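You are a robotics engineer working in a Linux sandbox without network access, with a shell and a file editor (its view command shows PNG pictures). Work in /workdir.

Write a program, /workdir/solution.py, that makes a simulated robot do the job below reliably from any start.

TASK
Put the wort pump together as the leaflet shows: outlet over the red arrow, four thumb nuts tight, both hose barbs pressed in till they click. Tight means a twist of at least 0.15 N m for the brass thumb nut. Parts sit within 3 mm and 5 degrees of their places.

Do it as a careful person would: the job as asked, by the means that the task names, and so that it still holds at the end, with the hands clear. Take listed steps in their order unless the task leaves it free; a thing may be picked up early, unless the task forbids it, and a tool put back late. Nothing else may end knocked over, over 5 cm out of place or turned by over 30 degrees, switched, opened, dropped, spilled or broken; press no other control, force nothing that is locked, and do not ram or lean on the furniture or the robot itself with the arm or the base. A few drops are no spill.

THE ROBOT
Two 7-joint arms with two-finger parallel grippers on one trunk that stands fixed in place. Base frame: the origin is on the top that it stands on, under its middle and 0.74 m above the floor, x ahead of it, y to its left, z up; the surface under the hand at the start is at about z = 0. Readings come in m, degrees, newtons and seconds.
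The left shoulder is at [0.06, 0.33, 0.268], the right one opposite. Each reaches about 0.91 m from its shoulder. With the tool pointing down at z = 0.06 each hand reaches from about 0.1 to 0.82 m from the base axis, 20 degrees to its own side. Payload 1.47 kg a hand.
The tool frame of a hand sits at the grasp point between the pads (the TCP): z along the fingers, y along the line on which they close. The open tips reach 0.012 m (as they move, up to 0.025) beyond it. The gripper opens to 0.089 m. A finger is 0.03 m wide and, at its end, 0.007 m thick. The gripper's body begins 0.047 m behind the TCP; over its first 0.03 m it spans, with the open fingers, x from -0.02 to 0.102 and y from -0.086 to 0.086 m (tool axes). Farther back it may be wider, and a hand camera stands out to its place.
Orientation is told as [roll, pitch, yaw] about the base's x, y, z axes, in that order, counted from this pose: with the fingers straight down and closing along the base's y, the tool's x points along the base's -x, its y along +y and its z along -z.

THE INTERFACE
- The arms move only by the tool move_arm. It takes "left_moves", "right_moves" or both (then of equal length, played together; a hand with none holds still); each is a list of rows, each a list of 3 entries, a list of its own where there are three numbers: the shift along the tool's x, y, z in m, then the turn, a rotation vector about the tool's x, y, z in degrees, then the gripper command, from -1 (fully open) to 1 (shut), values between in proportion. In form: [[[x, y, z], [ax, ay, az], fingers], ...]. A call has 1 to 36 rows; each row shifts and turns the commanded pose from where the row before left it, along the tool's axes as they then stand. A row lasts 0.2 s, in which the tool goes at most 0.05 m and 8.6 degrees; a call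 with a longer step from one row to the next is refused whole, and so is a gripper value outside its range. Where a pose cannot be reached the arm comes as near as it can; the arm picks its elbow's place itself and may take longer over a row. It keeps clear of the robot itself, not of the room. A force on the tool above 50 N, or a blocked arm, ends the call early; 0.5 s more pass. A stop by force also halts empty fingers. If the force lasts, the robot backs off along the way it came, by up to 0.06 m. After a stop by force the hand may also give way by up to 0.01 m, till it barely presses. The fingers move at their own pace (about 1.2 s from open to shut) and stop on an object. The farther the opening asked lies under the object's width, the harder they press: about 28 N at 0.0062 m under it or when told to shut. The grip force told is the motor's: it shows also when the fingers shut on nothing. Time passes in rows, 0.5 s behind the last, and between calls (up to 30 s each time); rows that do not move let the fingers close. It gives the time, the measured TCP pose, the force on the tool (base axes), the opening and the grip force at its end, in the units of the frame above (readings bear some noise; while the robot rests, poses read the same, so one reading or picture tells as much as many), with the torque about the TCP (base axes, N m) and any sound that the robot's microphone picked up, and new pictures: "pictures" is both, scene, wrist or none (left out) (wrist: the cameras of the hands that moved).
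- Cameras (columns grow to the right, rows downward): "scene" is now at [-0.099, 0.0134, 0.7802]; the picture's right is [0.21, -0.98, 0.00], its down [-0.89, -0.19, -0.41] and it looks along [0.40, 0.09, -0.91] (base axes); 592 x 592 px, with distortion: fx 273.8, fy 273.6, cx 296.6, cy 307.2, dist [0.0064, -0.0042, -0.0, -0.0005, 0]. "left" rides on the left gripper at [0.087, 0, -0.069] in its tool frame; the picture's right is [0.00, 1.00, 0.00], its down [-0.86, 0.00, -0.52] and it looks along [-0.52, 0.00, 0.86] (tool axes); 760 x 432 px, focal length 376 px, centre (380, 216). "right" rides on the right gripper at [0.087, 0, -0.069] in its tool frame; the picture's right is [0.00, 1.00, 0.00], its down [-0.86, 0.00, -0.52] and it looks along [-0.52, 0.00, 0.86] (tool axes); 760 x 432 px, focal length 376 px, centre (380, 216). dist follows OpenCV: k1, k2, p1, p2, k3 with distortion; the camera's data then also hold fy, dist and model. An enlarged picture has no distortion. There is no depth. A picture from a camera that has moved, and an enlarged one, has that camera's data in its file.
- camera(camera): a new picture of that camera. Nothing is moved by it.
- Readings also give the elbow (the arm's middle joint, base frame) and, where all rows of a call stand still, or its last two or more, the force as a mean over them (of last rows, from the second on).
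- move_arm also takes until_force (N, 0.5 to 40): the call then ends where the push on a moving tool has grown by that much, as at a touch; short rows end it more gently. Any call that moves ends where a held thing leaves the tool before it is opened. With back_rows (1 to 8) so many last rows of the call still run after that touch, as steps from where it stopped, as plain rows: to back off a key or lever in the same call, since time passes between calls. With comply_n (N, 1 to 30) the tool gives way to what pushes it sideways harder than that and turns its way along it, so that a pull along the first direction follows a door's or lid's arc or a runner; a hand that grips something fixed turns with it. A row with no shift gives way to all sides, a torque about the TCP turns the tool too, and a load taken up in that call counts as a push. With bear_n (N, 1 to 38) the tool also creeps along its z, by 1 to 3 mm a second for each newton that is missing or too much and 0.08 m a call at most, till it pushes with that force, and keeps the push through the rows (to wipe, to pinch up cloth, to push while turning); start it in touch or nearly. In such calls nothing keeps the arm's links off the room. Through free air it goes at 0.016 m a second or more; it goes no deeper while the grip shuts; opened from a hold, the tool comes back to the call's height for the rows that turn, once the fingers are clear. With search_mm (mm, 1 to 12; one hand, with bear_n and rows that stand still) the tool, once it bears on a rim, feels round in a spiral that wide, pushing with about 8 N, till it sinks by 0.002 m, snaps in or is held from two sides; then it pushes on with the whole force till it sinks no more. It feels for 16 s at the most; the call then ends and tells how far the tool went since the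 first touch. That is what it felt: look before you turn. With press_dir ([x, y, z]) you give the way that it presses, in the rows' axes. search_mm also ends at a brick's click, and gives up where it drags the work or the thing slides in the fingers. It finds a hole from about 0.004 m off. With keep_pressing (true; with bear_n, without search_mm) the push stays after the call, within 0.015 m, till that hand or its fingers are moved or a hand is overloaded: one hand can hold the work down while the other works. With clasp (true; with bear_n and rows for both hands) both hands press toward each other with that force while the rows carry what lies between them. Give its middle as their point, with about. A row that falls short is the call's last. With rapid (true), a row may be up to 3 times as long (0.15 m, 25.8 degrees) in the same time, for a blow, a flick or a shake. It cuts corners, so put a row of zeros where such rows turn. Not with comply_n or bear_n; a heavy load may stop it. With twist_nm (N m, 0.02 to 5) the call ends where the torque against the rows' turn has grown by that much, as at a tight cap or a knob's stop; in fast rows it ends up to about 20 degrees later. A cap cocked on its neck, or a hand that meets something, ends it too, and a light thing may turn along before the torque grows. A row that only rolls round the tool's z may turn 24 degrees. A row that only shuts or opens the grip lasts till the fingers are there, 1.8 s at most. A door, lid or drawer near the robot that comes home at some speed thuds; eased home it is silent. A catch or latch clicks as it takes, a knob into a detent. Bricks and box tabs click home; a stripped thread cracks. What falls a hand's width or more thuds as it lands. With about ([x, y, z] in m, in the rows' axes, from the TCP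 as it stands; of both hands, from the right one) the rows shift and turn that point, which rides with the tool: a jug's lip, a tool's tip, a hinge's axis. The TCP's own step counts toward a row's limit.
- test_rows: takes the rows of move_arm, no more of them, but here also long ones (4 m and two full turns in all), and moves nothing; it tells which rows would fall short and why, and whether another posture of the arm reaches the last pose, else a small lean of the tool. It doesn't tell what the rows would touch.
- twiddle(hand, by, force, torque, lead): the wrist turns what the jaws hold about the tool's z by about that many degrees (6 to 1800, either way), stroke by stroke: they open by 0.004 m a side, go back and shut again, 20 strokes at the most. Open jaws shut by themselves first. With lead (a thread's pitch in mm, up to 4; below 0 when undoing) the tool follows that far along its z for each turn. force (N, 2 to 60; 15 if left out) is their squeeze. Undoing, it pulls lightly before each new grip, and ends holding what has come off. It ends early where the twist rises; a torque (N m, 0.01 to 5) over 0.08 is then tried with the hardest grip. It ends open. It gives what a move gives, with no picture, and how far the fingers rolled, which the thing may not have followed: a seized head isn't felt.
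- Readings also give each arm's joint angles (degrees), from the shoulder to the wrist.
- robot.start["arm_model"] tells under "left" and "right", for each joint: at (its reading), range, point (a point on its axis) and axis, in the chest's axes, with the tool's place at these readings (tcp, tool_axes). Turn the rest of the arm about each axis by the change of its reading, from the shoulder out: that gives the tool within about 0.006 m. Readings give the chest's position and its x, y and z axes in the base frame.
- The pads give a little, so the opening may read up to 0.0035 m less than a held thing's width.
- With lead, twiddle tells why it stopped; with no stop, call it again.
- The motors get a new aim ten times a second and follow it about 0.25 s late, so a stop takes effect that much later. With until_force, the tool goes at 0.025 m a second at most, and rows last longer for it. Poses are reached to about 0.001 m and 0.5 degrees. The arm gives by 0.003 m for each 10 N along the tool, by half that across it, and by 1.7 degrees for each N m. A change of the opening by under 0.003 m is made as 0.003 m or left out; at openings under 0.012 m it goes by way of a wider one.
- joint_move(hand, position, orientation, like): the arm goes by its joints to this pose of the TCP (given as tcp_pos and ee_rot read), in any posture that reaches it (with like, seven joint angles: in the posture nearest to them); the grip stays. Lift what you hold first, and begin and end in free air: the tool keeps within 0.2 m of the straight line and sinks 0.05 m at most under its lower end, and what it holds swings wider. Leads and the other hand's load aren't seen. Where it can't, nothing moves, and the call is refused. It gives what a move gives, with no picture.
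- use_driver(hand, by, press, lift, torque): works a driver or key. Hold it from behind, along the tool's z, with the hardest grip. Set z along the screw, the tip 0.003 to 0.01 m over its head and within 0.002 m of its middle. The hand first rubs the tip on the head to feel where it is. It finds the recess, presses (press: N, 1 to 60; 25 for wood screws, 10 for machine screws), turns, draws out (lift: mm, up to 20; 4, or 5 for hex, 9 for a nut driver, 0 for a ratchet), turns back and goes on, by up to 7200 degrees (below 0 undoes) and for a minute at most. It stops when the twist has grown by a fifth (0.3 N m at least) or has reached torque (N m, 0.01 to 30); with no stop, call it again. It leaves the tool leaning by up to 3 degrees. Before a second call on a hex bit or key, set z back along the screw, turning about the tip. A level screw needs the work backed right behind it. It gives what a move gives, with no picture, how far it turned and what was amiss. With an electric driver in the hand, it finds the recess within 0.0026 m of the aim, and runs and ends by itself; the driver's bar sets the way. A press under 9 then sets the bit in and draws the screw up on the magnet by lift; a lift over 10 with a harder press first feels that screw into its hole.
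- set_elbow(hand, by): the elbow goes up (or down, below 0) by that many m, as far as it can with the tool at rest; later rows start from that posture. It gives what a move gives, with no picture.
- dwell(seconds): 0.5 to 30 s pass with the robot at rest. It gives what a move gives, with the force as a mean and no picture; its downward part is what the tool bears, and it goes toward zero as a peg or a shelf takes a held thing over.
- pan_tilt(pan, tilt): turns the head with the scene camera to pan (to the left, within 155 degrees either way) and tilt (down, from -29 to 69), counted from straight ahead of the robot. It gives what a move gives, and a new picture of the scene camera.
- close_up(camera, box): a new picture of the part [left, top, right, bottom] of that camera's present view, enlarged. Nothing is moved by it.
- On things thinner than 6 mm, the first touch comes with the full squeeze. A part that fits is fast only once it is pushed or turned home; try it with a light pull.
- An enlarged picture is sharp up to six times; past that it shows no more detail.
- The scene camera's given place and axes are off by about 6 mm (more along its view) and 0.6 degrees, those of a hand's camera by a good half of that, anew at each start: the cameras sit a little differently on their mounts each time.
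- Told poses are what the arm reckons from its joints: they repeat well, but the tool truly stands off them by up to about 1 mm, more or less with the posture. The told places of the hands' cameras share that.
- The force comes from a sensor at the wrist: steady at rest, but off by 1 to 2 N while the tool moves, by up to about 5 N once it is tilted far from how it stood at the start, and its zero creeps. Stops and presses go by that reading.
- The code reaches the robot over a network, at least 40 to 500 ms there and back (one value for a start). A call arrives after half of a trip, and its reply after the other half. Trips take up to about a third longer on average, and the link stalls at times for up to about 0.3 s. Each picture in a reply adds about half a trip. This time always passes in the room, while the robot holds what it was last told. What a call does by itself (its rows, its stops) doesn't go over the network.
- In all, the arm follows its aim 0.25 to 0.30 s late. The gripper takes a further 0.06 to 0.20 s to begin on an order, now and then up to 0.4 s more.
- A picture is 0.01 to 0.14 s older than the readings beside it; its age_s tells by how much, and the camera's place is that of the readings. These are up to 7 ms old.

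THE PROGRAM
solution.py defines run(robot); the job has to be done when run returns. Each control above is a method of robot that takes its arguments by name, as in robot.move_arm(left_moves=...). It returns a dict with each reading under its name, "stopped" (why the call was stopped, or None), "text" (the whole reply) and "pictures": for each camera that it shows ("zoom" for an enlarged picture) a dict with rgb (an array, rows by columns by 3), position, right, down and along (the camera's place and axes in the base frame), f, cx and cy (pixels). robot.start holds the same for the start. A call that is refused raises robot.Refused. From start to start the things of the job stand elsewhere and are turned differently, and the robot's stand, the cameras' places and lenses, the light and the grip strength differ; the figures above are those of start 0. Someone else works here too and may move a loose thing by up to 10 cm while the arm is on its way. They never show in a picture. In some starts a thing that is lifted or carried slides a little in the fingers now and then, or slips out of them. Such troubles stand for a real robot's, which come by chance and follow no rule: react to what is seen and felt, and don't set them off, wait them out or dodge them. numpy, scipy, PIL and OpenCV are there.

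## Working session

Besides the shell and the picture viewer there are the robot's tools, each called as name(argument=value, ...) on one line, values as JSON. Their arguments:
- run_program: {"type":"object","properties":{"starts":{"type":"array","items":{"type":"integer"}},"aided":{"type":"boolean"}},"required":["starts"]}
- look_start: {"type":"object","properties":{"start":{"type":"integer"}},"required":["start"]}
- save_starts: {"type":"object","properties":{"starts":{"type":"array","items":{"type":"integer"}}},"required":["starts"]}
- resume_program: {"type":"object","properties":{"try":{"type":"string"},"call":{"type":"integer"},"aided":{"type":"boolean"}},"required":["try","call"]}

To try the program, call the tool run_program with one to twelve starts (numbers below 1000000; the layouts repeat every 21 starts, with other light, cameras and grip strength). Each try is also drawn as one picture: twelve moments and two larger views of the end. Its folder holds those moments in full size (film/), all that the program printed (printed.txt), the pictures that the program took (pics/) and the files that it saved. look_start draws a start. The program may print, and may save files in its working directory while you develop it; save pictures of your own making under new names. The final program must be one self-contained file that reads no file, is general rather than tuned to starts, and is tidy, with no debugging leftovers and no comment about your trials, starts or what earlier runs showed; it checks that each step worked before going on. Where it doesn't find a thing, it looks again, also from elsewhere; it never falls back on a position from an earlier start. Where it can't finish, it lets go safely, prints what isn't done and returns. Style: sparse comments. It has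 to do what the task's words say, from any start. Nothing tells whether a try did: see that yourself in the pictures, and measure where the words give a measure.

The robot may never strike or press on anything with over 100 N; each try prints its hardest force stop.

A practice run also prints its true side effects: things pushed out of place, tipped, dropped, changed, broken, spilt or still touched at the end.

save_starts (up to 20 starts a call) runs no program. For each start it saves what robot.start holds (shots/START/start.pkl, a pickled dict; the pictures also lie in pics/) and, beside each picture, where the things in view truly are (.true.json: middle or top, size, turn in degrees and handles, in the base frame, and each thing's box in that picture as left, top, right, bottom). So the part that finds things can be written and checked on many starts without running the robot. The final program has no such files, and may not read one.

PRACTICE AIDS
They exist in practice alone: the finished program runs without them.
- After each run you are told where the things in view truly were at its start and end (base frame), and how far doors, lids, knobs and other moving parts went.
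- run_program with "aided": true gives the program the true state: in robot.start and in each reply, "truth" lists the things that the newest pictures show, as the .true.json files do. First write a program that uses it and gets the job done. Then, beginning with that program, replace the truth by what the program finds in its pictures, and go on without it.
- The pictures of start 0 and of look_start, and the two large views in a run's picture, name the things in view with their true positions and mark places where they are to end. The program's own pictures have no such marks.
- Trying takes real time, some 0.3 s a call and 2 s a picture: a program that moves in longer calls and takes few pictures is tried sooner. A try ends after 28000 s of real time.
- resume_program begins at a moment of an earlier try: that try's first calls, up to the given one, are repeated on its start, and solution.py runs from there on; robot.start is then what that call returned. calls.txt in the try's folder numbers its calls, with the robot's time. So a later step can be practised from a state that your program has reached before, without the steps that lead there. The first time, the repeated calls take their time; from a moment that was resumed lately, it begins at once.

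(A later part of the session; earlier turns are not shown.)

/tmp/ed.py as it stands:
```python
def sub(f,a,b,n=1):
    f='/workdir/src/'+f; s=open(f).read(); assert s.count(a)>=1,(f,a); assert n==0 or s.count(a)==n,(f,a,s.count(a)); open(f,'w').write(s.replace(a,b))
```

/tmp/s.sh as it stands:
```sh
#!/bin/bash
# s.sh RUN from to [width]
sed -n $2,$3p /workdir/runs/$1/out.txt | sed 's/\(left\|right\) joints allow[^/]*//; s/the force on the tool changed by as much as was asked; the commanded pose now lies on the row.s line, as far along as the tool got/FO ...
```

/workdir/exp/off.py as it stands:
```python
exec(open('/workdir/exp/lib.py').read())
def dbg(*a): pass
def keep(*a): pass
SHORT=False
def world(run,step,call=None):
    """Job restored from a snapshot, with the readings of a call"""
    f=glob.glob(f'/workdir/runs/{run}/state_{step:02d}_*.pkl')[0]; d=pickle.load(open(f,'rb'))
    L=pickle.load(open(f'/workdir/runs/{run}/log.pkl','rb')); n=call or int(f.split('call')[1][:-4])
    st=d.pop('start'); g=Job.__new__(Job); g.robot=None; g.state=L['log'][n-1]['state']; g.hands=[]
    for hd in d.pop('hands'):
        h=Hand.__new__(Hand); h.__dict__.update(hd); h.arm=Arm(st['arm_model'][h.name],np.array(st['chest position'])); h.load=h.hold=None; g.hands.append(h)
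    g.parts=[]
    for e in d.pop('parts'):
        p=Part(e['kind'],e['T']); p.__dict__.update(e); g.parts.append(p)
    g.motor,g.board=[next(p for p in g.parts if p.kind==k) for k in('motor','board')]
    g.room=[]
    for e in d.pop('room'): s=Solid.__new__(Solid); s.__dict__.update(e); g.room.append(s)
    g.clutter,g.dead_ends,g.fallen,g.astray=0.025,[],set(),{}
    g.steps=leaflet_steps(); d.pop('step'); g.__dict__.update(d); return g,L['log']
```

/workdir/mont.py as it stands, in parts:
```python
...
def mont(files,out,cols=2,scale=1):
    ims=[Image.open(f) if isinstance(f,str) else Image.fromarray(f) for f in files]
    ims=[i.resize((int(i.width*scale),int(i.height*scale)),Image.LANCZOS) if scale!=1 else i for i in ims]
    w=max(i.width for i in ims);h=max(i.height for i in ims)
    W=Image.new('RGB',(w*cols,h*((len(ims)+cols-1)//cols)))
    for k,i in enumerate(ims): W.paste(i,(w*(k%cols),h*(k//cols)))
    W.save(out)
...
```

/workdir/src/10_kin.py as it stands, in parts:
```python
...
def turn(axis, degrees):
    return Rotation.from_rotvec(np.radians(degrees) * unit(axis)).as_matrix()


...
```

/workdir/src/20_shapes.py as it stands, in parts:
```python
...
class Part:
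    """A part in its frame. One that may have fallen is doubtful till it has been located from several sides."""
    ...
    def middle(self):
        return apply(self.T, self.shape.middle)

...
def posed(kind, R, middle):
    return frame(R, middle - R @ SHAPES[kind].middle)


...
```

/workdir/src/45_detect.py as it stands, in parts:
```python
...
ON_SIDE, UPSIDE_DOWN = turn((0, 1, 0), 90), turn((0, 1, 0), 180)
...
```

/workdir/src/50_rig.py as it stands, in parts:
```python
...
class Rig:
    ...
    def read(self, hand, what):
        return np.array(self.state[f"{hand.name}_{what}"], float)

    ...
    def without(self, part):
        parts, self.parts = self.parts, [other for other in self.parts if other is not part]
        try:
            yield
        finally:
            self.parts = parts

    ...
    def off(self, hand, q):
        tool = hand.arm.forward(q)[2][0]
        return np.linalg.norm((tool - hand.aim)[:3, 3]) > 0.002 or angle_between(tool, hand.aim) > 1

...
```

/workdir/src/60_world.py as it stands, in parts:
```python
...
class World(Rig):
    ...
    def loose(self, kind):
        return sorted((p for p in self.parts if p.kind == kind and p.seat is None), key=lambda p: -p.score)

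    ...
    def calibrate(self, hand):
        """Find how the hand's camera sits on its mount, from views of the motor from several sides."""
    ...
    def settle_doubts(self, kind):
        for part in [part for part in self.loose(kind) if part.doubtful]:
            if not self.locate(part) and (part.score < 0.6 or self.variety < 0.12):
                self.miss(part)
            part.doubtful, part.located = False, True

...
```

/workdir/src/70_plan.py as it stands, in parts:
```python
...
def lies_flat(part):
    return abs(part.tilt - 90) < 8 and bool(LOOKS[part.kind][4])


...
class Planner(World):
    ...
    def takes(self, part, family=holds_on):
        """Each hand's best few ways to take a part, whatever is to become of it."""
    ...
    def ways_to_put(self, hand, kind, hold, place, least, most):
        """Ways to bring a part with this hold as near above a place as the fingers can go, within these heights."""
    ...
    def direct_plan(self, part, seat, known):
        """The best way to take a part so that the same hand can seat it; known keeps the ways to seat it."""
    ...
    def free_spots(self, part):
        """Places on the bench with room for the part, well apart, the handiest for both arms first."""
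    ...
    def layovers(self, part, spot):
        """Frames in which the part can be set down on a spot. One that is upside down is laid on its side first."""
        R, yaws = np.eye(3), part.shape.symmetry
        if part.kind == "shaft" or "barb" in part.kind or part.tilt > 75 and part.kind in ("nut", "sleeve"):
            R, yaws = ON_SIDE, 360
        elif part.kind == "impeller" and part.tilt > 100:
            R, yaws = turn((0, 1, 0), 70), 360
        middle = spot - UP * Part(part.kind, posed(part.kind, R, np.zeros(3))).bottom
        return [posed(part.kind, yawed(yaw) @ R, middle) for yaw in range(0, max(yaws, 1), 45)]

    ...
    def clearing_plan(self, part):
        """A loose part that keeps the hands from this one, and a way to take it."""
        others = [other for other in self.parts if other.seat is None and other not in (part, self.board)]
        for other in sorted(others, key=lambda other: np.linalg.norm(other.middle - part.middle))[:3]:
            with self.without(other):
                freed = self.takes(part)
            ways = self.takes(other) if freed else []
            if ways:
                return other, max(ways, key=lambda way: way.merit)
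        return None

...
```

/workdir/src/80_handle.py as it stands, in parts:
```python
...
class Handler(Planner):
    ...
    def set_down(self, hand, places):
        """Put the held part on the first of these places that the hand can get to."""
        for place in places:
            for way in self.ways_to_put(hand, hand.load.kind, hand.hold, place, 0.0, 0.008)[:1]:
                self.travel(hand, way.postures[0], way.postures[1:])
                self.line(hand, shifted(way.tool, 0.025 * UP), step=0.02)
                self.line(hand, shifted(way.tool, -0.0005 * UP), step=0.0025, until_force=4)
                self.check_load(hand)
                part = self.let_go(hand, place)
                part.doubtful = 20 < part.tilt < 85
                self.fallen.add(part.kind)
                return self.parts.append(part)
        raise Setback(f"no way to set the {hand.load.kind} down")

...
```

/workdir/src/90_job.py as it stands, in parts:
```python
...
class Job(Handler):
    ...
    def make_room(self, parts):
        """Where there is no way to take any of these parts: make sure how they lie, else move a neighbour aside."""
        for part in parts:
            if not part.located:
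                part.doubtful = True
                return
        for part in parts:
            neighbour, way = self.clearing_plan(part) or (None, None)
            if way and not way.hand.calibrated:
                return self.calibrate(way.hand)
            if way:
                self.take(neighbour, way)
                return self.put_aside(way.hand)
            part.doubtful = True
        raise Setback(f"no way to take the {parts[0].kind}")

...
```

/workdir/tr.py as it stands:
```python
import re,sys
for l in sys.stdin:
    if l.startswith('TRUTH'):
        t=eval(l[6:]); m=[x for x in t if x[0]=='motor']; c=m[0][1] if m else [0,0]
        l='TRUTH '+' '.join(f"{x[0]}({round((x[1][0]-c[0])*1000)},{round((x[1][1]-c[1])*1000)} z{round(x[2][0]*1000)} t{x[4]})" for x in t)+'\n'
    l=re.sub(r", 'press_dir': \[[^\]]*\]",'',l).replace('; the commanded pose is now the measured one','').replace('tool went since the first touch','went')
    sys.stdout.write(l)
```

```bash
cd /workdir; grep -n "=== step\|SETBACK" runs/029_start121/out.txt | cut -c1-120; grep -v "^   " runs/029_start121/out.txt | sed -n '/=== step 3/,$p' | cut -c1-200 | head -60; sed -n 25,234p src/45_detect.py
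```

```text
36:=== step 0 housing real 105
68:=== step 1 shaft real 185
98:=== step 2 washer real 257
129:=== step 3 impeller real 321
154:SETBACK the impeller has left the left hand 
176:SETBACK the jaws did not close on the sleeve 
182:SETBACK the sleeve does not look as it should 
213:SETBACK the sleeve does not look as it should 
219:SETBACK the sleeve does not look as it should 
225:SETBACK the sleeve does not look as it should 
231:SETBACK the sleeve does not look as it should 
237:SETBACK the sleeve does not look as it should 
242:SETBACK the sleeve does not look as it should 
245:    snapshot(g,i); dbg('=== step',i,s.kind,'real',round(_tm.time()-_T0)); g.do(s); tell()
=== step 3 impeller real 321
inspect impeller [0.43 0.23 0.01] 333
inspect impeller [0.38 0.05 0.01] 308
inspect impeller [0.16 0.3  0.01] 305
plan impeller [0.119 0.491 0.012] 0 left lean 25 merit 1.0 False
measure impeller 0.7 0.81 [0.1205 0.4918 0.    ] 0.0
SETBACK the impeller has left the left hand 
located impeller 0.8 0.72 [0.309  0.5573 0.0118] 179 159
measure sleeve 0.88 0.46 [0.1989 0.5442 0.    ] 0.0
SETBACK the jaws did not close on the sleeve 
measure sleeve 0.02 0.0 [0.2052 0.5367 0.    ] 0.0
SETBACK the sleeve does not look as it should 
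measure sleeve 0.9 0.54 [0.2451 0.6097 0.    ] 0.0
measure sleeve 0.01 0.0 [0.2038 0.537  0.    ] 0.0
SETBACK the sleeve does not look as it should 
measure sleeve 0.01 0.0 [0.1914 0.5497 0.    ] 0.0
SETBACK the sleeve does not look as it should 
measure sleeve 0.02 0.0 [0.197  0.5344 0.    ] 0.0
SETBACK the sleeve does not look as it should 
measure sleeve 0.01 0.0 [0.2035 0.543  0.    ] 0.0
SETBACK the sleeve does not look as it should 
measure sleeve 0.01 0.0 [0.1909 0.5395 0.    ] 0.0
SETBACK the sleeve does not look as it should 
measure sleeve 0.01 0.0 [0.2025 0.5412 0.    ] 0.0
SETBACK the sleeve does not look as it should 
Traceback (most recent call last):
  File "solution.py", line 2581, in run
  File "solution.py", line 2177, in do
  File "solution.py", line 2168, in persist
  File "solution.py", line 2183, in advance
  File "solution.py", line 2197, in mount
  File "solution.py", line 2232, in fetch
  File "solution.py", line 2256, in make_room
  File "solution.py", line 2028, in take
  File "solution.py", line 2018, in measure
<run_path>.Setback: the sleeve does not look as it should

mounts [array([ 3.13,  4.38, -4.  ]), array([0., 0., 0.])]
real 901 cpu 216
def colour_masks(view):
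    """For each colour, masks of the pixels that have it, the strictest first."""
    red, blue = np.moveaxis(chroma(view.rgb), 2, 0)
    green = greenness(view.rgb)
    light = view.smooth[..., 1] - np.median(view.smooth[..., 1][green] if green.any() else view.smooth[..., 1])
    plain = (np.abs(red) < 0.13) & (np.abs(blue) < 0.22) & ~green
    yellow = (red > -0.14) & (red + blue < -0.42) & (blue < -0.45)
    glare = (view.rgb[..., :2].min(2) > 215) & (blue < red - 0.02)
    depth = cv2.GaussianBlur(red + blue, (0, 0), 1.2)
    window = 2 * int(np.clip(0.008 * view.scale(view.hit(view.size / 2, 0)), 3, 60)) + 1
    usual = cv2.medianBlur(np.clip(128 + 128 * depth[::4, ::4], 0, 255).astype(np.uint8), window) / 128 - 1
    return {
        "blue": [(blue - red > 0.4) & (blue > 0.12)],
        "red": [(red > 0.45) & (red + blue > 0.25)],
        "orange": [(red > r) & (blue < b) & (red + blue < 0.15) for r, b in ((0.25, -0.42), (0.12, -0.22))],
        "yellow": [yellow, yellow | glare | (red > -0.05) & (red + blue < -0.25)],
        "wood": [(red > 0.06) & (red < 0.4) & (blue < -0.12) & (blue > -0.6)],
        "green": [green & (depth < cv2.resize(usual, tuple(view.size)) - 0.08)],
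        "white": [plain & (light > -0.45), plain & (light > 0.1)],
        "dark": [~green & (np.abs(red) < 0.25) & (np.abs(blue) < 0.25) & (light < -0.3)],
    }


def silhouette(view, solids):
    mask = np.zeros(view.rgb.shape[:2], np.uint8)
    for solid in solids:
        cv2.fillConvexPoly(mask, cv2.convexHull(np.round(view.project(solid.corners())).astype(np.int32)), 1)
    return mask > 0


def resting_poses(kind, on_board, fallen):
    """How a part may rest: (axes, height of its origin, range of yaws that look different)."""
    shape, (stowed, side) = SHAPES[kind], LOOKS[kind][3:]
    floor = BOARD_TOP if on_board else 0.0
    upright = (np.eye(3), floor, min(shape.symmetry, 180 if kind in ("motor", "board") else 360))
    lying = [(ON_SIDE, floor + side, 180 if kind in ("sleeve", "shaft") else 360)] if side else []
    if stowed:
        poses = [(np.eye(3), stowed, 0)] if on_board else []
        return poses + (lying or [upright]) if fallen else poses
    if on_board and not fallen:
        return []
    if "barb" in kind:
        return lying + [upright] * fallen
    if fallen and kind in ("nut", "impeller", "cover"):
        lying.append((UPSIDE_DOWN, floor + shape.height, shape.symmetry))
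    return [upright] + lying * fallen


def yaw_spread(shape, T):
    """The spread of a fit in which a part stays on what it rests on."""
    turns = shape.symmetry or abs(T[2, 2]) < 0.9
    return 0.003, 0.003, 0, 0, 0, 4.0 if turns else 0


def overlap(view, part, mask):
    """How well a part's silhouette and the mask around it cover each other, from 0 to 1."""
    extent = max(np.linalg.norm(solid.corners() - part.middle, axis=1).max() for solid in part.solids())
    ticks = np.linspace(-1.2, 1.2, 60) * extent * view.scale(part.middle)
    pixels = view.project(part.middle) + np.stack(np.meshgrid(ticks, ticks), -1).reshape(-1, 2)
    u, v = np.round(pixels[view.shows(view.hit(pixels, part.middle[2]))]).astype(int).T
    patches = cv2.morphologyEx(mask.astype(np.uint8), cv2.MORPH_CLOSE, np.ones((5, 5), np.uint8))
    contours = cv2.findContours(patches, cv2.RETR_EXTERNAL, cv2.CHAIN_APPROX_SIMPLE)[0]
    patch, inside = cv2.drawContours(patches, contours, -1, 1, -1)[v, u] > 0, silhouette(view, part.solids())[v, u]
    return (patch & inside).sum() / max((patch | inside).sum(), 1)


def distinct(trials, count):
    """The best of the (match, frame) trials, leaving out those that are turned much like a better one."""
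    kept = []
    for match, T in sorted(trials, key=lambda trial: -trial[0]):
        if len(kept) < count and all(angle_between(T, other) > 14 for _, other in kept):
            kept.append((match, T))
    return kept


def match_at(view, kind, mask, pixel, poses):
    """The part, in one of the poses, that best matches the edges and the mask near this pixel; or None."""
    shape, trials, options = SHAPES[kind], [], []
    least_share, least_match = LOOKS[kind][1:3]
    for R, z, yaws in poses:
        middle = (R @ shape.middle)[2]
        at = view.hit(pixel, z + (0.01 if kind == "motor" else middle)) * (1, 1, 0) + UP * (z + middle)
        trials += [align(view, shape, posed(kind, yawed(yaw) @ R, at), 0.9 * max(shape.radius, shape.height / 2))
                   for yaw in np.arange(0, max(yaws, 1), 6 if shape.radius > 0.03 else 12)]
    for match, T in distinct(trials, 6):
        if match < 0.5 * least_match:
            break
        part = Part(kind, fit(view, shape, T, yaw_spread(shape, T), reach=0.05 * shape.radius + 0.001)[1])
        match, shown = align(view, shape, part.T, 0)[0], view.outline(shape, part.T)[3]
        inside = silhouette(view, part.solids())
        around = grown(inside, 0.25 * shape.radius * view.scale(part.middle) + 2) & ~grown(inside, 1)
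        if match < least_match or shown < 0.25 or not inside.any() or not around.any():
            continue
        share, spill = mask[inside].mean(), mask[around].mean()
        part.score = match * min(1.0, (share - spill) / (1.5 * least_share))
        if share > max(least_share * shown, 1.7 * spill):
            options.append(part)
    return max(options, key=lambda part: part.score * overlap(view, part, mask) ** 2, default=None)


def on_bench(bench, point):
    x, y, _ = apply(inverse(bench), point)
    return -BENCH[0] - 0.01 < x < 0.01 and abs(y) < BENCH[1] / 2 + 0.01


def grown(mask, pixels):
    return cv2.dilate(mask.astype(np.uint8), np.ones((2 * int(pixels) + 1,) * 2, np.uint8)) > 0


def blobs_of(view, mask, radius, least=0.15):
    """The middles of the patches in a mask that could be a part of this radius."""
    mask = cv2.morphologyEx(mask.astype(np.uint8), cv2.MORPH_CLOSE, np.ones((3, 3), np.uint8))
    _, _, stats, centres = cv2.connectedComponentsWithStats(mask)
    return [centres[i] for i in 1 + np.argsort(-stats[1:, 4])[:60]
            if least < stats[i, 4] / (view.scale(view.hit(centres[i], 0.02)) * radius) ** 2 < 16]


def detect(view, kinds, bench, known=(), fallen=()):
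    """The parts of these kinds that show in a view, the best matches first. Fallen kinds may lie otherwise."""
    masks, candidates, found = colour_masks(view), [], []
    board = next((p for p in known if p.kind == "board"), None)
    taken = silhouette(view, [s for p in known if p is not board for s in p.solids()])
    free = ~grown(taken, 0.003 * view.scale(view.hit(view.size / 2, 0)))
    view = view.behind(s for p in known for s in p.solids())
    for kind, mask in [(k, m & free) for k in kinds for m in masks[LOOKS[k][0]]]:
        for pixel in blobs_of(view, mask, SHAPES[kind].radius):
            spot = view.hit(pixel, 0.035)
            done = any(p.kind == kind and inside[tuple(pixel[::-1].astype(int))] for p, inside in candidates)
            if done or not on_bench(bench, spot) or not view.shows(spot[None])[0]:
                continue
            on_board = board is not None and board.solids()[0].distance(spot * (1, 1, 0)) < 0.001
            part = match_at(view, kind, mask, pixel, resting_poses(kind, on_board, kind in fallen))
            if part:
                candidates.append((part, silhouette(view, part.solids())))
    for part, inside in sorted(candidates, key=lambda candidate: -candidate[0].score):
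        if not any((inside & other).sum() > 0.5 * min(inside.sum(), other.sum()) for _, other in found):
            found.append((part, inside))
    return [part for part, _ in found]


def traces_of(view, kind, bench, known):
    """Places, on the bench or on the known parts, that have the colour and about the size of a part of this kind."""
    colour, radius, places = LOOKS[kind][0], SHAPES[kind].radius, []
    alike = silhouette(view, [s for part in known if LOOKS[part.kind][0] == colour for s in part.solids(0.003)])
    mask = colour_masks(view)[colour][0] & ~grown(alike, 0.003 * view.scale(view.hit(view.size / 2, 0)))
    supports = [s for part in known for s in part.solids()] + [TABLE]
    for pixel in blobs_of(view, mask, radius, 0.5):
        line = np.array([view.hit(pixel, z) for z in np.arange(0.15, 0, -0.003)])
        place = line[np.argmax(gap_to_solids(line[:, None], np.zeros(1), supports) < 0.007)]
        label = colour == "red" and any(p.kind == "motor" and p.solids()[0].distance(place) < 0.009 for p in known)
        if on_bench(bench, place) and view.shows(place[None])[0] and not label:
            places.append(place)
    return places


def meeting_point(views, pixels, near):
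    across = [np.eye(3) - np.outer(ray, ray) for ray in (view.rays(pixel) for view, pixel in zip(views, pixels))]
    return np.linalg.solve(sum(across) + 1e-3 * np.eye(3), sum(A @ v.eye for A, v in zip(across, views)) + 1e-3 * near)


def attitudes(kind):
    """Axes in which a part may have come to rest on uneven ground."""
    symmetry = SHAPES[kind].symmetry
    for tilt in range(0, 46 if symmetry else 91 if kind in REVERSIBLE else 181, 15):
        for towards in np.linspace(0, 360, max(1, round(24 * np.sin(np.radians(tilt)))), endpoint=False):
            yield from (yawed(towards) @ turn((0, 1, 0), tilt) @ yawed(yaw) for yaw in range(0, symmetry or 1, 12))


def settled(kind, T):
    """The frame, with a round part's y axis level, and moved to a way of resting if it is near to one."""
    part, axis = Part(kind, T), T[:3, 2]
    if not part.shape.symmetry:
        axis = -axis if kind in REVERSIBLE and axis[2] < 0 else axis
        T = posed(kind, yawed(heading(axis)) @ turn((0, 1, 0), np.degrees(np.arccos(axis[2]))), part.middle)
    for R, z, _ in resting_poses(kind, False, True) + resting_poses(kind, True, True):
        rest = posed(kind, yawed(heading(T[:3, 1]) - 90) @ R, part.middle)
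        if angle_between(rest, T) < 6 and abs(rest[2, 3] - z) < 0.002:
            return shifted(rest, (z - rest[2, 3]) * UP)
    return T


def triangulate(views, kind, near):
    """The frame of a part that lies anyhow near a point, from views from several sides; or None."""
    shape, trials, options = SHAPES[kind], [], []
    size = max(shape.radius, shape.height / 2)
    masks = [colour_masks(view)[LOOKS[kind][0]][0] for view in views]
    blobs = [min(blobs_of(view, mask, shape.radius, 0.5), default=None,
                 key=lambda pixel: np.linalg.norm(pixel - view.project(near))) for view, mask in zip(views, masks)]
    starts = [near]
    if sum(blob is not None for blob in blobs) > 1:
        starts.append(meeting_point(*zip(*[pair for pair in zip(views, blobs) if pair[1] is not None]), near))
    if np.linalg.norm(starts[-1] - near) < size:
        starts = starts[-1:]
    for start, R in [(start, R) for start in starts for R in attitudes(kind)]:
        slid = [align(view, shape, posed(kind, R, start), min(size, 0.012) + 0.003, view.T[:3, 2]) for view in views]
        middle = meeting_point(views, [view.project(apply(T, shape.middle)) for view, (_, T) in zip(views, slid)], start)
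        trials.append((sum(match for match, _ in slid), posed(kind, R, middle)))
    spread = (0.004, 0.004, 0.004, 8, 8, 8)
    for _, T in distinct(trials, 12):
        first = 0.12 * size * views[0].scale(near) + 4
        x, share = adjust(shape, views, lambda y: [nudged(T, y, pivot=shape.middle)] * len(views), spread,
                          [first, first, first / 1.5, first / 2.5, 2.5, 2])
        part = Part(kind, nudged(T, x, pivot=shape.middle))
        match = np.mean([align(view, shape, part.T, 0.0005)[0] for view in views])
        cover = np.mean([overlap(view, part, mask) for view, mask in zip(views, masks)])
        options.append((match * (0.1 + cover) ** 2, match, share, part))
    _, match, share, part = max(options, key=lambda option: option[0])
    dbg("located", kind, round(match, 2), round(share, 2), part.middle.round(4), round(part.tilt), round(heading(part.T[:3, 2])))
    for view in views: keep(view, shape, part.T, f"locate{views.index(view)}")
    return settled(kind, part.T) if match > 0.35 and share > 0.3 and part.bottom > -0.003 else None
```

```bash
cd /workdir; /tmp/s.sh 029_start121 140 185 200; ls runs/029_start121/ov | tail -30
```

```text
   98 joint l [0.2289, 0.415, 0.1586] [-0.6, -12.8, -157.0] F [0.3, -0.1, 0.1] w 0.0267 0.0  
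   99 joint l [0.1302, 0.5102, 0.099] [0.1, -25.1, -119.9] F [0.0, -0.2, -0.5] w 0.0267 0.2  
   101 move_ l [0.1306, 0.5102, 0.0992] [-0.1, -25.1, -119.9] F [0.0, -0.4, -0.5] w 0.0499 0.0  
measure impeller 0.7 0.81 [0.1205 0.4918 0.    ] 0.0
   103 move_ l [0.1278, 0.5033, 0.081] [-0.1, -25.2, -119.9] F [0.0, -0.4, -0.3] w 0.0499 0.1  
   104 move_ l [0.1221, 0.4923, 0.0537] [-0.1, -25.1, -119.9] F [-0.2, -0.1, -0.1] w 0.0499 0.1 {uf7} 
   105 move_ l [0.1212, 0.4922, 0.0354] [-0.1, -25.1, -119.9] F [-0.1, -0.2, -0.2] w 0.0499 0.0 {uf7} 
   106 move_ l [0.1212, 0.4922, 0.0355] [-0.1, -25.1, -119.9] F [-0.3, -0.3, 0.2] w 0.0387 26.7  
   107 move_ l [0.1216, 0.4921, 0.0535] [-0.1, -25.1, -119.9] F [-0.2, 0.0, -0.8] w 0.0387 26.9 {uf14} 
   108 move_ l [0.132, 0.5105, 0.0994] [-0.1, -25.1, -119.9] F [0.2, -0.1, -0.9] w 0.0387 26.6  
   109 move_ l [0.2946, 0.4336, 0.1542] [-1.4, -20.3, -115.6] F [0.1, -0.1, -0.3] w 0.0217 0.9  / heard: thud / stopped in row 8 (left hand): the held thing left the tool
   110 dwell {'seconds': 0.5} 
SETBACK the impeller has left the left hand 
   111 joint l [0.3543, 0.469, 0.1993] [-0.1, 0.1, -150.3] F [-0.1, 0.2, -0.1] w 0.0 22.7  
   113 joint l [0.3149, 0.559, 0.096] [0.0, -0.1, -164.8] F [0.0, 0.1, 0.0] w 0.0 23.2  
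   115 joint l [0.3017, 0.5845, 0.0913] [0.2, -15.2, -75.0] F [0.0, 0.3, -0.1] w 0.0 23.0  
   117 joint l [0.2827, 0.5509, 0.0916] [0.0, -14.9, 15.1] F [-0.1, 0.4, 0.2] w 0.0 22.5  
located impeller 0.8 0.72 [0.309  0.5573 0.0118] 179 159
   119 joint l [0.1992, 0.5436, 0.0974] [0.1, -0.1, -14.8] F [0.2, 0.4, -0.3] w 0.0 23.0  
   121 move_ l [0.1993, 0.5436, 0.0974] [0.0, 0.0, -14.8] F [-0.1, 0.2, -0.2] w 0.0239 0.0  
measure sleeve 0.88 0.46 [0.1989 0.5442 0.    ] 0.0
   123 move_ l [0.1984, 0.5435, 0.0778] [0.0, 0.0, -14.8] F [-0.1, 0.3, 0.0] w 0.0239 0.0  
   124 move_ l [0.199, 0.5438, 0.0475] [0.0, 0.0, -14.8] F [0.0, 0.3, 0.0] w 0.0239 0.0 {uf7} 
   125 move_ l [0.1991, 0.5442, 0.0298] [0.0, 0.0, -14.8] F [0.0, 0.2, 0.0] w 0.0239 0.1 {uf7} 
   126 move_ l [0.1989, 0.5441, 0.0297] [0.0, 0.0, -14.8] F [-0.1, 0.3, -0.1] w 0.0 22.6  
   127 move_ l [0.1989, 0.5441, 0.0296] [0.0, 0.0, -14.8] F [0.0, 0.2, 0.0] w 0.0239 0.1  
   128 move_ l [0.1996, 0.5437, 0.0476] [0.1, 0.0, -14.8] F [0.1, 0.2, -0.2] w 0.0239 0.1  
   129 move_ l [0.1994, 0.5439, 0.0974] [0.1, 0.0, -14.8] F [0.0, 0.1, 0.0] w 0.0239 0.0  
SETBACK the jaws did not close on the sleeve 
   130 joint l [0.1994, 0.5439, 0.0972] [0.0, 0.0, -60.2] F [0.0, 0.1, -0.1] w 0.0239 0.0  
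   132 move_ l [0.1994, 0.5439, 0.0972] [0.0, 0.0, -60.1] F [0.1, 0.3, -0.2] w 0.0239 0.0  
measure sleeve 0.02 0.0 [0.2052 0.5367 0.    ] 0.0
SETBACK the sleeve does not look as it should 
   134 joint l [0.2458, 0.6098, 0.0976] [-0.2, 0.0, -60.1] F [0.2, 0.1, -0.2] w 0.0239 0.0  
   136 move_ l [0.2456, 0.6094, 0.0978] [0.0, 0.0, -60.1] F [0.1, 0.2, 0.0] w 0.0239 0.0  
016_board.jpg
030_measure.jpg
042_load.jpg
043_pump.jpg
049_confirm.jpg
049_pump.jpg
053_measure.jpg
063_load.jpg
064_pump.jpg
070_confirm.jpg
070_pump.jpg
074_measure.jpg
083_load.jpg
084_pump.jpg
085_shaft.jpg
091_confirm.jpg
091_pump.jpg
102_measure.jpg
118_locate0.jpg
118_locate1.jpg
118_locate2.jpg
122_measure.jpg
133_measure.jpg
137_measure.jpg
161_measure.jpg
165_measure.jpg
169_measure.jpg
173_measure.jpg
177_measure.jpg
180_measure.jpg
```

```bash
cd /workdir; cat mont.py; python - <<'EOF'
from mont import mont
from PIL import Image
import numpy as np
mont([np.array(Image.open(f'runs/029_start121/ov/{n}.jpg')) for n in ('118_locate0','118_locate1','122_measure','133_measure','161_measure','169_measure')],'pics/a.png',3,0.6)
EOF
cat > /tmp/b4.py <<'EOF'
exec(open('/workdir/exp/off.py').read())
g,L=world('029_start121',3,118); g.random=np.random.default_rng(0); g.variety=0
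p=g.loose('impeller')[0]; p.T=posed('impeller',UPSIDE_DOWN,np.array([0.309,0.5573,0.0115]))
print([(q.kind,q.middle.round(3).tolist()) for q in g.parts if q.seat is None and np.linalg.norm(q.middle-p.middle)<0.2])
t=time.time(); T=g.takes(p); print(len(T),[(w.hand.name,round(w.merit,2),round(w.hold.lean)) for w in T],time.time()-t)
with g.without(p):
    sp=g.free_spots(p); print(len(sp))
    for place in g.layovers(p,sp[0])[:3]:
        puts=[(round(w.hold.lean),round(put.drop,4)) for w in T for put in g.ways_to_put(w.hand,p.kind,w.hold,place,0,0.006)[:1]]
        q=Part('impeller',place)
        print(round(q.tilt),puts,g.direct_plan(q,g.steps[3].rest,{}) is not None, len(g.takes(q)))
EOF
python /tmp/b4.py
```

```text
import sys
from PIL import Image
def mont(files,out,cols=2,scale=1):
    ims=[Image.open(f) if isinstance(f,str) else Image.fromarray(f) for f in files]
    ims=[i.resize((int(i.width*scale),int(i.height*scale)),Image.LANCZOS) if scale!=1 else i for i in ims]
    w=max(i.width for i in ims);h=max(i.height for i in ims)
    W=Image.new('RGB',(w*cols,h*((len(ims)+cols-1)//cols)))
    for k,i in enumerate(ims): W.paste(i,(w*(k%cols),h*(k//cols)))
    W.save(out)
if __name__=='__main__': mont(sys.argv[4:],sys.argv[1],int(sys.argv[2]),float(sys.argv[3]))Traceback (most recent call last):
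  File "/tmp/b4.py", line 3, in <module>
    p=g.loose('impeller')[0]; p.T=posed('impeller',UPSIDE_DOWN,np.array([0.309,0.5573,0.0115]))
      ~~~~~~~~~~~~~~~~~~~^^^
IndexError: list index out of range
```

View /workdir/pics/a.png

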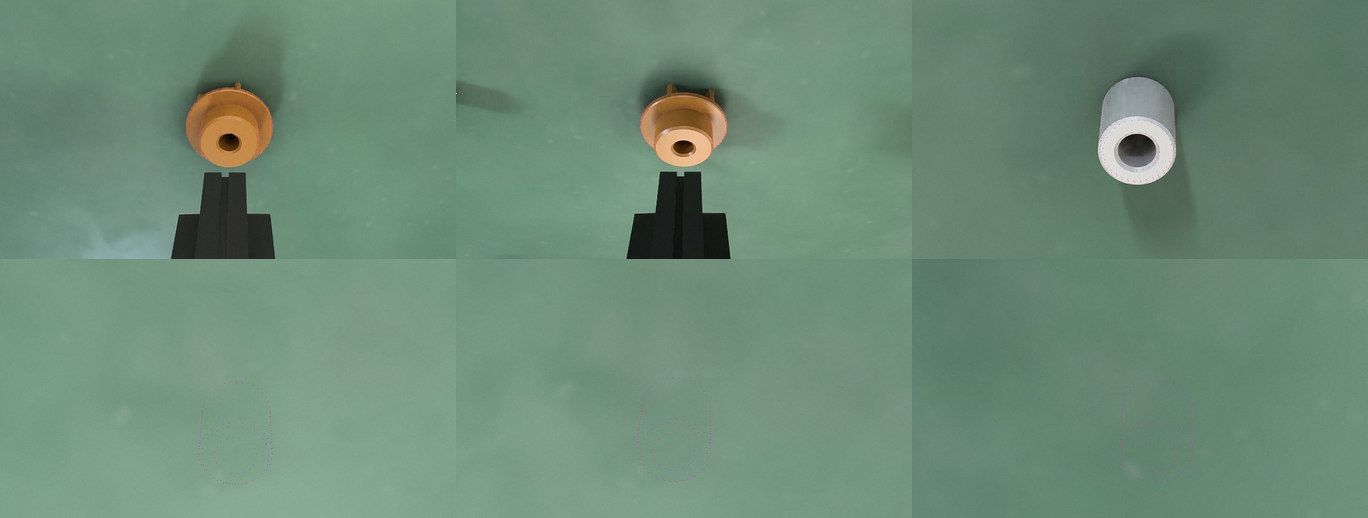

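```bash
cd /workdir; sed -i "s/^p=g.loose('impeller')\[0\]; p.T=posed('impeller',UPSIDE_DOWN,np.array(\[0.309,0.5573,0.0115\]))/p=Part('impeller',posed('impeller',UPSIDE_DOWN,np.array([0.309,0.5573,0.0115]))); g.parts.append(p)/" /tmp/b4.py; python /tmp/b4.py
```

```text
[('impeller', [0.309, 0.557, 0.012])]
11 [('left', np.float64(0.13), 180), ('left', np.float64(0.04), 180), ('left', np.float64(0.04), 180), ('left', np.float64(-0.02), 165), ('left', np.float64(-0.02), 165), ('left', np.float64(-0.04), 165), ('left', np.float64(-0.04), 165), ('left', np.float64(-0.12), 150), ('left', np.float64(-0.14), 150), ('left', np.float64(-0.2), 135), ('left', np.float64(-0.33), 120)] 1.0934028625488281
12Traceback (most recent call last):
  File "/tmp/b4.py", line 9, in <module>
    puts=[(round(w.hold.lean),round(put.drop,4)) for w in T for put in g.ways_to_put(w.hand,p.kind,w.hold,place,0,0.006)[:1]]
                                                                       ~~~~~~~~~~~~~^^^^^^^^^^^^^^^^^^^^^^^^^^^^^^^^^^^^
  File "/workdir/src/70_plan.py", line 183, in ways_to_put
    drops += rise
numpy._core._exceptions._UFuncOutputCastingError: Cannot cast ufunc 'add' output from dtype('float64') to dtype('int64') with casting rule 'same_kind'
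```

```bash
cd /workdir; sed -i "s/place,0,0.006/place,0.0,0.006/" /tmp/b4.py; python /tmp/b4.py
```

```text
[('impeller', [0.309, 0.557, 0.012])]
11 [('left', np.float64(0.13), 180), ('left', np.float64(0.04), 180), ('left', np.float64(0.04), 180), ('left', np.float64(-0.02), 165), ('left', np.float64(-0.02), 165), ('left', np.float64(-0.04), 165), ('left', np.float64(-0.04), 165), ('left', np.float64(-0.12), 150), ('left', np.float64(-0.14), 150), ('left', np.float64(-0.2), 135), ('left', np.float64(-0.33), 120)] 1.102832317352295
12
70 [] True 6
70 [] True 6
70 [] True 6
```

```bash
cd /workdir; cat > /tmp/e.py <<'EOF'
exec(open('/tmp/ed.py').read())
sub('70_plan.py','R, yaws = turn((0, 1, 0), 70), 360','R, yaws = turn((0, 1, 0), 87), 360')
sub('80_handle.py','part.doubtful = 20 < part.tilt < 85','part.doubtful = part.tilt > 20 and not lies_flat(part)')
sub('70_plan.py','''        for other in sorted(others, key=lambda other: np.linalg.norm(other.middle - part.middle))[:3]:
            with self.without(other):
                freed = self.takes(part)
''','''        count = len(self.takes(part))
        for other in sorted(others, key=lambda other: np.linalg.norm(other.middle - part.middle))[:3]:
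            with self.without(other):
                freed = len(self.takes(part)) > count
''')
sub('90_job.py','''            if way and not way.hand.calibrated:
                return self.calibrate(way.hand)
''','''            if way and neighbour.doubtful:
                return self.settle_doubts(neighbour.kind)
            if way and not way.hand.calibrated:
                return self.calibrate(way.hand)
''')
EOF
python /tmp/e.py; python /tmp/b4.py; grep -n "=== step\|SETBACK" runs/029_start123/out.txt | cut -c1-150 | head -30
```

```text
[('impeller', [0.309, 0.557, 0.012])]
11 [('left', np.float64(0.13), 180), ('left', np.float64(0.04), 180), ('left', np.float64(0.04), 180), ('left', np.float64(-0.02), 165), ('left', np.float64(-0.02), 165), ('left', np.float64(-0.04), 165), ('left', np.float64(-0.04), 165), ('left', np.float64(-0.12), 150), ('left', np.float64(-0.14), 150), ('left', np.float64(-0.2), 135), ('left', np.float64(-0.33), 120)] 1.0301434993743896
12
87 [] True 6
87 [(150, np.float64(0.0057)), (120, np.float64(0.0))] True 6
87 [(150, np.float64(0.003)), (120, np.float64(0.0))] True 6
37:=== step 0 housing real 94
55:SETBACK the housing has left the right hand 
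119:SETBACK the pump is not where it was 
143:SETBACK the pump is not where it was 
166:SETBACK the pump is not where it was 
191:SETBACK the pump is not where it was 
215:SETBACK the pump is not where it was 
238:SETBACK the pump is not where it was 
280:=== step 1 shaft real 921
313:=== step 2 washer real 984
347:=== step 3 impeller real 1043
379:=== step 4 washer real 1101
412:=== step 5 seal real 1158
443:=== step 6 sleeve real 1214
473:=== step 7 sleeve real 1268
491:SETBACK the right arm stopped: stopped in row 5 (right hand): the force on the tool passed its limit at 50 N (the readings are from after the stop
512:=== step 8 sleeve real 1383
546:=== step 9 sleeve real 1451
553:SETBACK the sleeve lies otherwise than it seemed 
604:=== step 10 cover real 1598
627:SETBACK the cover has left the left hand 
679:=== step 11 nut real 1821
723:=== step 12 nut real 1945
774:=== step 13 nut real 2098
830:=== step 14 nut real 2267
885:=== step 15 blue barb real 2422
939:=== step 16 red barb real 2595
```

```bash
cd /workdir; /tmp/s.sh 029_start123 50 145 170; echo ...; /tmp/s.sh 029_start123 238 280 170
```

```text
   38 move_ r [0.5078, 0.1408, 0.1199] [-0.1, 0.0, -148.5] F [0.0, 0.3, -1.6] w 0.058 27.1  
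   39 move_ r [0.4323, 0.1458, 0.1742] [0.3, 0.5, 179.2] F [0.3, 0.3, -0.3] w 0.058 27.6  
   40 move_ r [0.3546, 0.1331, 0.2163] [-0.1, 0.6, 146.5] F [0.0, 0.0, -1.1] w 0.058 27.0  
   41 move_ r [0.2917, 0.1106, 0.2411] [-0.1, -0.1, 118.7] F [0.2, -0.1, -0.4] w 0.0 8.6  / heard: thud / stopped in row 5 (right hand): the held thing left the tool
   42 dwell {'seconds': 0.5} 
SETBACK the housing has left the right hand 
   43 joint r [0.2915, 0.0425, 0.2] [0.0, -0.1, 89.9] F [0.0, 0.4, 0.1] w 0.0 22.9  
   45 joint r [0.2613, -0.3303, 0.4559] [-0.1, 0.0, 60.1] F [-0.3, 0.0, -0.1] w 0.0 23.0  
   46 pan_tilt {'pan': 19.087454871504768, 'tilt': 60} 
resurvey 0.62 [-0.001 -0.    -0.   ] 0.7
board again [ 0.004 -0.     0.   ]
   55 joint l [0.2544, 0.3828, 0.455] [-0.2, -0.2, -46.3] F [0.3, 0.0, 0.1] w 0.0887 0.0  
   56 joint r [0.4159, -0.1193, 0.3545] [7.8, -1.3, 170.7] F [-0.1, 0.1, 0.3] w 0.0 22.8  
   57 joint r [0.3038, 0.1624, 0.1249] [0.2, -14.9, -75.1] F [0.5, 0.1, 0.2] w 0.0 22.8  
   59 joint r [0.363, 0.1283, 0.1246] [0.2, -15.1, -165.0] F [-0.4, -0.3, 0.4] w 0.0 22.8  
   61 joint r [0.3215, 0.0953, 0.1335] [0.1, 0.0, 105.1] F [-0.2, 0.2, 0.0] w 0.0 23.2  
located housing 0.75 0.77 [0.3158 0.1149 0.0249] 0 -70
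plan housing [0.316 0.115 0.025] 0 left lean 40 merit 0.08 True
   63 joint r [0.2607, -0.3309, 0.4556] [0.0, 0.0, 59.9] F [-0.2, 0.2, 0.3] w 0.0 22.6  
   64 joint l [0.2687, 0.2475, 0.3428] [0.3, 0.0, 149.3] F [-0.1, -0.1, 0.3] w 0.0887 0.1  
   65 joint l [0.1751, 0.1451, 0.2198] [0.2, 0.0, -15.0] F [-0.1, -0.2, 0.1] w 0.0887 0.0  
   67 joint l [0.2052, 0.0932, 0.2199] [-0.1, 0.2, 75.2] F [-0.1, -0.4, -0.2] w 0.0887 0.0  
   69 joint l [0.2574, 0.1231, 0.2195] [0.0, 0.2, 164.9] F [0.1, 0.1, 0.0] w 0.0887 0.2  
   71 joint l [0.2274, 0.1756, 0.2197] [0.2, 0.1, -105.0] F [0.0, -0.1, 0.1] w 0.0887 0.0  
pump 0.73 0.89 [0.3 2.9 2.4] 0.68
pump 0.56 0.8 [-1.1  0.4  2.6] 0.6
pump 0.5 0.72 [-0.4  0.   1.2] 0.59
pump 0.6 0.84 [2.  1.6 2.4] 0.49
calibrated left 0.82 [-1.6   1.43  2.8   0.4  -0.01  0.01] [0.2166 0.1351 0.    ]
plan housing [0.316 0.115 0.025] 0 right lean 40 merit 0.65 False
   73 joint l [0.2611, 0.3297, 0.4556] [0.2, 0.0, -64.0] F [0.1, 0.0, 0.1] w 0.0887 0.1  
   74 joint r [0.3713, -0.0353, 0.3356] [-38.3, -2.0, -167.9] F [-0.5, 0.1, 0.5] w 0.0 22.5  
   75 joint r [0.3216, 0.0777, 0.1005] [-0.3, 40.0, -81.4] F [0.0, 0.0, 0.6] w 0.0 23.0  
   77 move_ r [0.3214, 0.078, 0.1001] [0.1, 40.1, -81.2] F [-0.2, 0.1, 0.1] w 0.0679 0.0  
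measure housing 0.76 0.82 [ 0.3159  0.1147 -0.    ] -81.2
   79 move_ r [0.3195, 0.0905, 0.0845] [0.1, 40.1, -81.1] F [-0.2, 0.1, 0.4] w 0.0679 0.1  
   80 move_ r [0.3165, 0.1096, 0.0619] [0.1, 40.0, -81.1] F [-0.1, 0.0, 0.1] w 0.0679 0.0 {uf7} 
   81 move_ r [0.3167, 0.1097, 0.057] [0.1, 40.1, -81.1] F [-0.5, 0.4, 0.4] w 0.0679 0.0 {uf7} 
   82 move_ r [0.3166, 0.1095, 0.0562] [0.1, 40.0, -81.1] F [-0.3, -0.1, 0.4] w 0.058 27.6  
   83 move_ r [0.3165, 0.1093, 0.0619] [0.0, 40.0, -81.2] F [-0.4, 0.4, -0.6] w 0.058 27.7 {uf14} 
   84 move_ r [0.3216, 0.0774, 0.1006] [0.1, 40.0, -81.1] F [-0.7, -0.1, -0.8] w 0.058 27.0  
   85 move_ r [0.4255, 0.0609, 0.1308] [0.0, 40.1, -81.1] F [-0.2, 0.0, -1.0] w 0.058 27.7  
   86 move_ r [0.2351, 0.1641, 0.239] [-0.3, 40.0, -66.1] F [-0.7, 0.5, -0.8] w 0.058 27.5  
   87 joint r [0.2352, 0.1642, 0.2393] [-0.3, 40.0, -66.1] F [-0.9, 0.3, -0.6] w 0.058 27.2  
   88 move_ r [0.2184, 0.1297, 0.1972] [-0.3, 40.0, -66.1] F [-0.6, 0.3, -0.5] w 0.058 27.6  
   89 joint r [0.219, 0.13, 0.1974] [-0.3, 40.0, -66.1] F [-0.2, 0.0, -0.6] w 0.058 27.6  
in hand housing 0.89 0.9 shift [-0.6 -0.1  0.1] [-0.3 -0.  -0. ] turn [ 0.  -0.   0.1] [ 0.1 -0.   0.2]
pump 0.0 0.0 [ 0.  0. -0.] 0.04
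   92 move_ r [0.2188, 0.1301, 0.1975] [-0.3, 40.0, -66.1] F [-0.3, 0.0, -0.6] w 0.058 28.1 {uf12} 
SETBACK the pump is not where it was 
   93 move_ r [0.3295, -0.0439, 0.3559] [8.3, 28.0, -56.6] F [-0.4, 0.2, -0.5] w 0.058 27.0  
   94 joint r [0.33, -0.0437, 0.3559] [8.3, 28.1, -56.6] F [-0.2, 0.1, -0.8] w 0.058 27.3  
   95 move_ r [0.2611, -0.3305, 0.4562] [0.0, 0.2, -82.5] F [-0.2, 0.1, -0.9] w 0.058 27.2  
   96 joint r [0.2615, -0.3303, 0.4559] [0.0, 0.2, -82.4] F [0.0, 0.6, -1.1] w 0.058 27.2  
   97 pan_tilt {'pan': 22.27236831368777, 'tilt': 60} 
resurvey 0.67 [-0.001 -0.001 -0.   ] 0.4
board again [ 0.004 -0.     0.   ]
   106 move_ r [0.3233, -0.0366, 0.3405] [6.8, 22.5, -57.6] F [0.0, 0.3, -0.7] w 0.058 27.0  
   107 move_ r [0.2184, 0.1298, 0.1973] [0.3, 40.1, -65.6] F [-0.4, 0.2, -0.9] w 0.058 27.5  
   108 joint r [0.2184, 0.1299, 0.1977] [0.3, 40.1, -65.6] F [-0.6, 0.3, -0.8] w 0.058 27.8  
in hand housing 0.88 0.87 shift [ 0.2 -0.1  0.4] [ 0.1 -0.   0.2] turn [0. 0. 0.] [0.1 0.5 0.1]
pump 0.0 0.0 [ 0.  0. -0.] 0.04
   111 move_ r [0.2184, 0.1299, 0.1977] [0.3, 40.1, -65.6] F [-0.4, 0.2, -0.8] w 0.058 27.1 {uf12} 
SETBACK the pump is not where it was 
   112 move_ r [0.3271, -0.0402, 0.3446] [8.1, 23.4, -56.1] F [0.0, 0.0, -0.5] w 0.058 27.4  
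   113 move_ r [0.2612, -0.3309, 0.4554] [0.1, 0.1, -80.0] F [0.2, 0.3, -0.9] w 0.058 27.8  
...
SETBACK the pump is not where it was 
   187 move_ r [0.3294, -0.0429, 0.3543] [8.4, 27.3, -56.2] F [-0.4, 0.4, -0.4] w 0.058 27.3  
   188 joint r [0.3291, -0.0421, 0.3539] [8.4, 27.4, -56.2] F [-0.4, 0.5, -0.6] w 0.058 27.8  
   189 move_ r [0.2608, -0.33, 0.4551] [-0.1, 0.0, -81.8] F [0.2, 0.9, -0.3] w 0.058 27.4  
   190 joint r [0.2616, -0.3301, 0.4559] [0.0, 0.1, -81.8] F [0.2, 0.6, -0.4] w 0.058 27.8  
   191 pan_tilt {'pan': 13.613058261713125, 'tilt': 60} 
resurvey 0.68 [-0.002 -0.001 -0.   ] 0.3
board again [ 0.003 -0.001  0.   ]
   200 move_ r [0.3263, -0.0406, 0.3549] [8.1, 28.2, -56.2] F [-0.3, 0.8, -0.8] w 0.058 27.1  
   201 joint r [0.3265, -0.0416, 0.3554] [8.1, 28.3, -56.2] F [0.1, 0.6, -0.6] w 0.058 27.6  
   202 move_ r [0.2189, 0.1293, 0.1966] [0.1, 40.1, -65.9] F [-0.1, 0.5, 0.0] w 0.058 27.1  
   203 joint r [0.219, 0.1292, 0.1966] [0.0, 40.1, -65.9] F [-0.4, 0.7, -0.6] w 0.058 27.6  
in hand housing 0.54 0.88 shift [0.  0.  1.3] [0.1 0.  0.6] turn [ 0.1  4.7 -0. ] [ 0.1  4.7 -0. ]
   205 move_ r [0.2181, 0.1314, 0.1973] [0.4, 35.4, -65.8] F [0.1, 0.6, -0.6] w 0.058 27.3  
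   206 joint r [0.218, 0.1314, 0.1974] [0.4, 35.4, -65.7] F [0.0, 0.5, -0.6] w 0.058 27.5  
in hand housing 0.84 0.83 shift [-0.3 -0.   0.2] [-0.1 -0.   0.1] turn [-0.  0.  0.] [0.1 0.  0.1]
pump 0.0 0.76 [ 0.5 -0.4 -0.4] 0.59
   209 move_ r [0.2183, 0.1305, 0.1688] [0.4, 35.4, -66.2] F [-0.4, 0.3, -0.3] w 0.058 26.9 {uf7} 
   210 move_ r [0.2183, 0.1311, 0.1552] [0.1, 35.5, -66.3] F [-1.1, 0.3, 0.9] w 0.058 27.2 {uf6} / stopped in row 7 (right hand): FORCE
lowered housing [-0.3 -0.2 33.2] drop 0.0
   211 move_ r [0.2183, 0.131, 0.1552] [0.1, 35.5, -66.3] F [-0.7, 0.0, 1.1] w 0.058 27.5 {uf6} / stopped in row 2 (right hand): FORCE
lowered housing [-0.3 -0.3 33.2] drop 0.0
   212 move_ r [0.2173, 0.1302, 0.1225] [0.0, 34.4, -66.1] F [-0.3, -0.4, 2.3] w 0.058 27.2 {'bear_n': 9, 'search_mm': 3} / the right went: [-0.001, -0.0012, -0.0324] / s
lowered housing [-1.3 -1.1  0.5] drop 0.0
   213 move_ r [0.2172, 0.1302, 0.1224] [0.0, 34.4, -66.1] F [-0.4, 0.6, 0.8] w 0.0623 0.0  
   214 move_ r [0.2175, 0.1299, 0.1622] [0.0, 34.4, -66.1] F [-0.1, 0.3, 0.2] w 0.0623 0.1  
   215 move_ r [0.217, 0.1298, 0.1922] [0.0, 34.4, -66.1] F [-0.3, 0.3, 0.9] w 0.0623 0.0  
pump 0.63 0.73 [-1.5 -1.1 -0. ] 0.45
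confirm housing [0.67, 0.65, 0.57, 0.47, 0.48, 0.45, 0.39, 0.39, 0.34, 0.3, 0.3, 0.31, 0.3, 0.3, 0.29, 0.28, 0.26, 0.25, 0.22, 0.2, 0.19, 0.19, 0.18, 0.16]
TRUTH motor(0,0 z0 t0) housing(6,-14 z66 t0)
=== step 1 shaft real 921
```

```bash
cd /workdir; /tmp/s.sh 029_start123 473 500 230
```

```text
=== step 7 sleeve real 1268
plan sleeve [0.445 0.019 0.009] 0 right lean 0 merit 1.45 False
   353 joint l [0.2618, 0.3298, 0.4553] [0.2, 0.1, -153.6] F [0.0, 0.0, 0.0] w 0.0192 0.1  
   354 joint r [0.4447, 0.0193, 0.0974] [-0.4, 0.0, -45.1] F [-0.3, 1.4, 0.9] w 0.0623 0.0  
   356 move_ r [0.4448, 0.019, 0.0977] [-0.2, -0.1, -45.1] F [-0.3, 1.5, 0.9] w 0.0245 0.0  
measure sleeve 0.83 0.39 [0.444 0.019 0.   ] 0.0
   358 move_ r [0.4437, 0.0189, 0.0777] [-0.2, -0.1, -45.1] F [-0.4, 1.3, 0.6] w 0.0245 0.2  
   359 move_ r [0.4443, 0.0186, 0.0477] [-0.2, -0.1, -45.1] F [-0.4, 1.4, 1.0] w 0.0245 0.0 {uf7} 
   360 move_ r [0.4444, 0.0186, 0.0289] [-0.2, -0.1, -45.1] F [-0.3, 1.5, 1.1] w 0.0245 0.1 {uf7} 
   361 move_ r [0.4445, 0.0188, 0.0293] [-0.2, -0.1, -45.1] F [-0.2, 1.5, 1.2] w 0.0136 28.4  
   362 move_ r [0.4441, 0.0187, 0.0472] [-0.2, -0.1, -45.1] F [-0.6, 0.9, 1.1] w 0.0136 27.7 {uf14} 
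   363 move_ r [0.4437, 0.0183, 0.0981] [-0.2, -0.1, -45.1] F [-0.3, 1.2, 0.7] w 0.0136 28.3  
   364 joint l [0.2344, 0.2287, 0.4553] [0.1, 0.0, 175.9] F [-0.3, 0.2, 0.4] w 0.0192 0.0  
   365 move_ r [0.2964, 0.0671, 0.1106] [-0.3, 0.1, -38.3] F [-0.6, 1.1, 0.2] w 0.0136 27.9  
   366 joint r [0.2961, 0.0683, 0.1106] [0.1, -0.2, -38.3] F [-0.1, 1.0, 0.8] w 0.0136 27.4  
   367 move_ r [0.259, 0.1004, 0.141] [-0.6, -0.7, -32.5] F [-1.6, 2.3, 3.3] w 0.0136 27.9  / stopped in row 5 (right hand): the force on the tool passed its limit at 50 N (the readings are from after the stop)
SETBACK the right arm stopped: stopped in row 5 (right hand): the force on the tool passed its limit at 50 N (the readings are from after the stop) 
   368 move_ r [0.1725, 0.1499, 0.1959] [0.0, 0.0, -20.8] F [-0.1, 1.5, 0.7] w 0.0136 27.9  
   369 joint r [0.1721, 0.1518, 0.1985] [0.0, -0.1, -20.7] F [-0.8, 1.3, 0.6] w 0.0136 28.2  
in hand sleeve 0.77 0.77 shift [ 2.2 -0.2 -2.3] [ 0.1 -0.1 -0.1] turn [0. 0. 0.] [ 0.2 -0.3 -0. ]
pump 0.37 0.46 [2.9 4.9 0.1] 1.74
   372 move_ r [0.1741, 0.1555, 0.1643] [0.0, -0.1, -20.7] F [-0.5, 1.6, 1.2] w 0.0136 28.1 {uf7} 
   373 move_ r [0.1744, 0.1564, 0.16] [0.0, -0.1, -20.7] F [-0.7, 1.1, 1.8] w 0.0136 28.3 {uf6} / stopped in row 5 (right hand): FORCE
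lowered sleeve [ 0.3  0.9 36.8] drop 0.0
```

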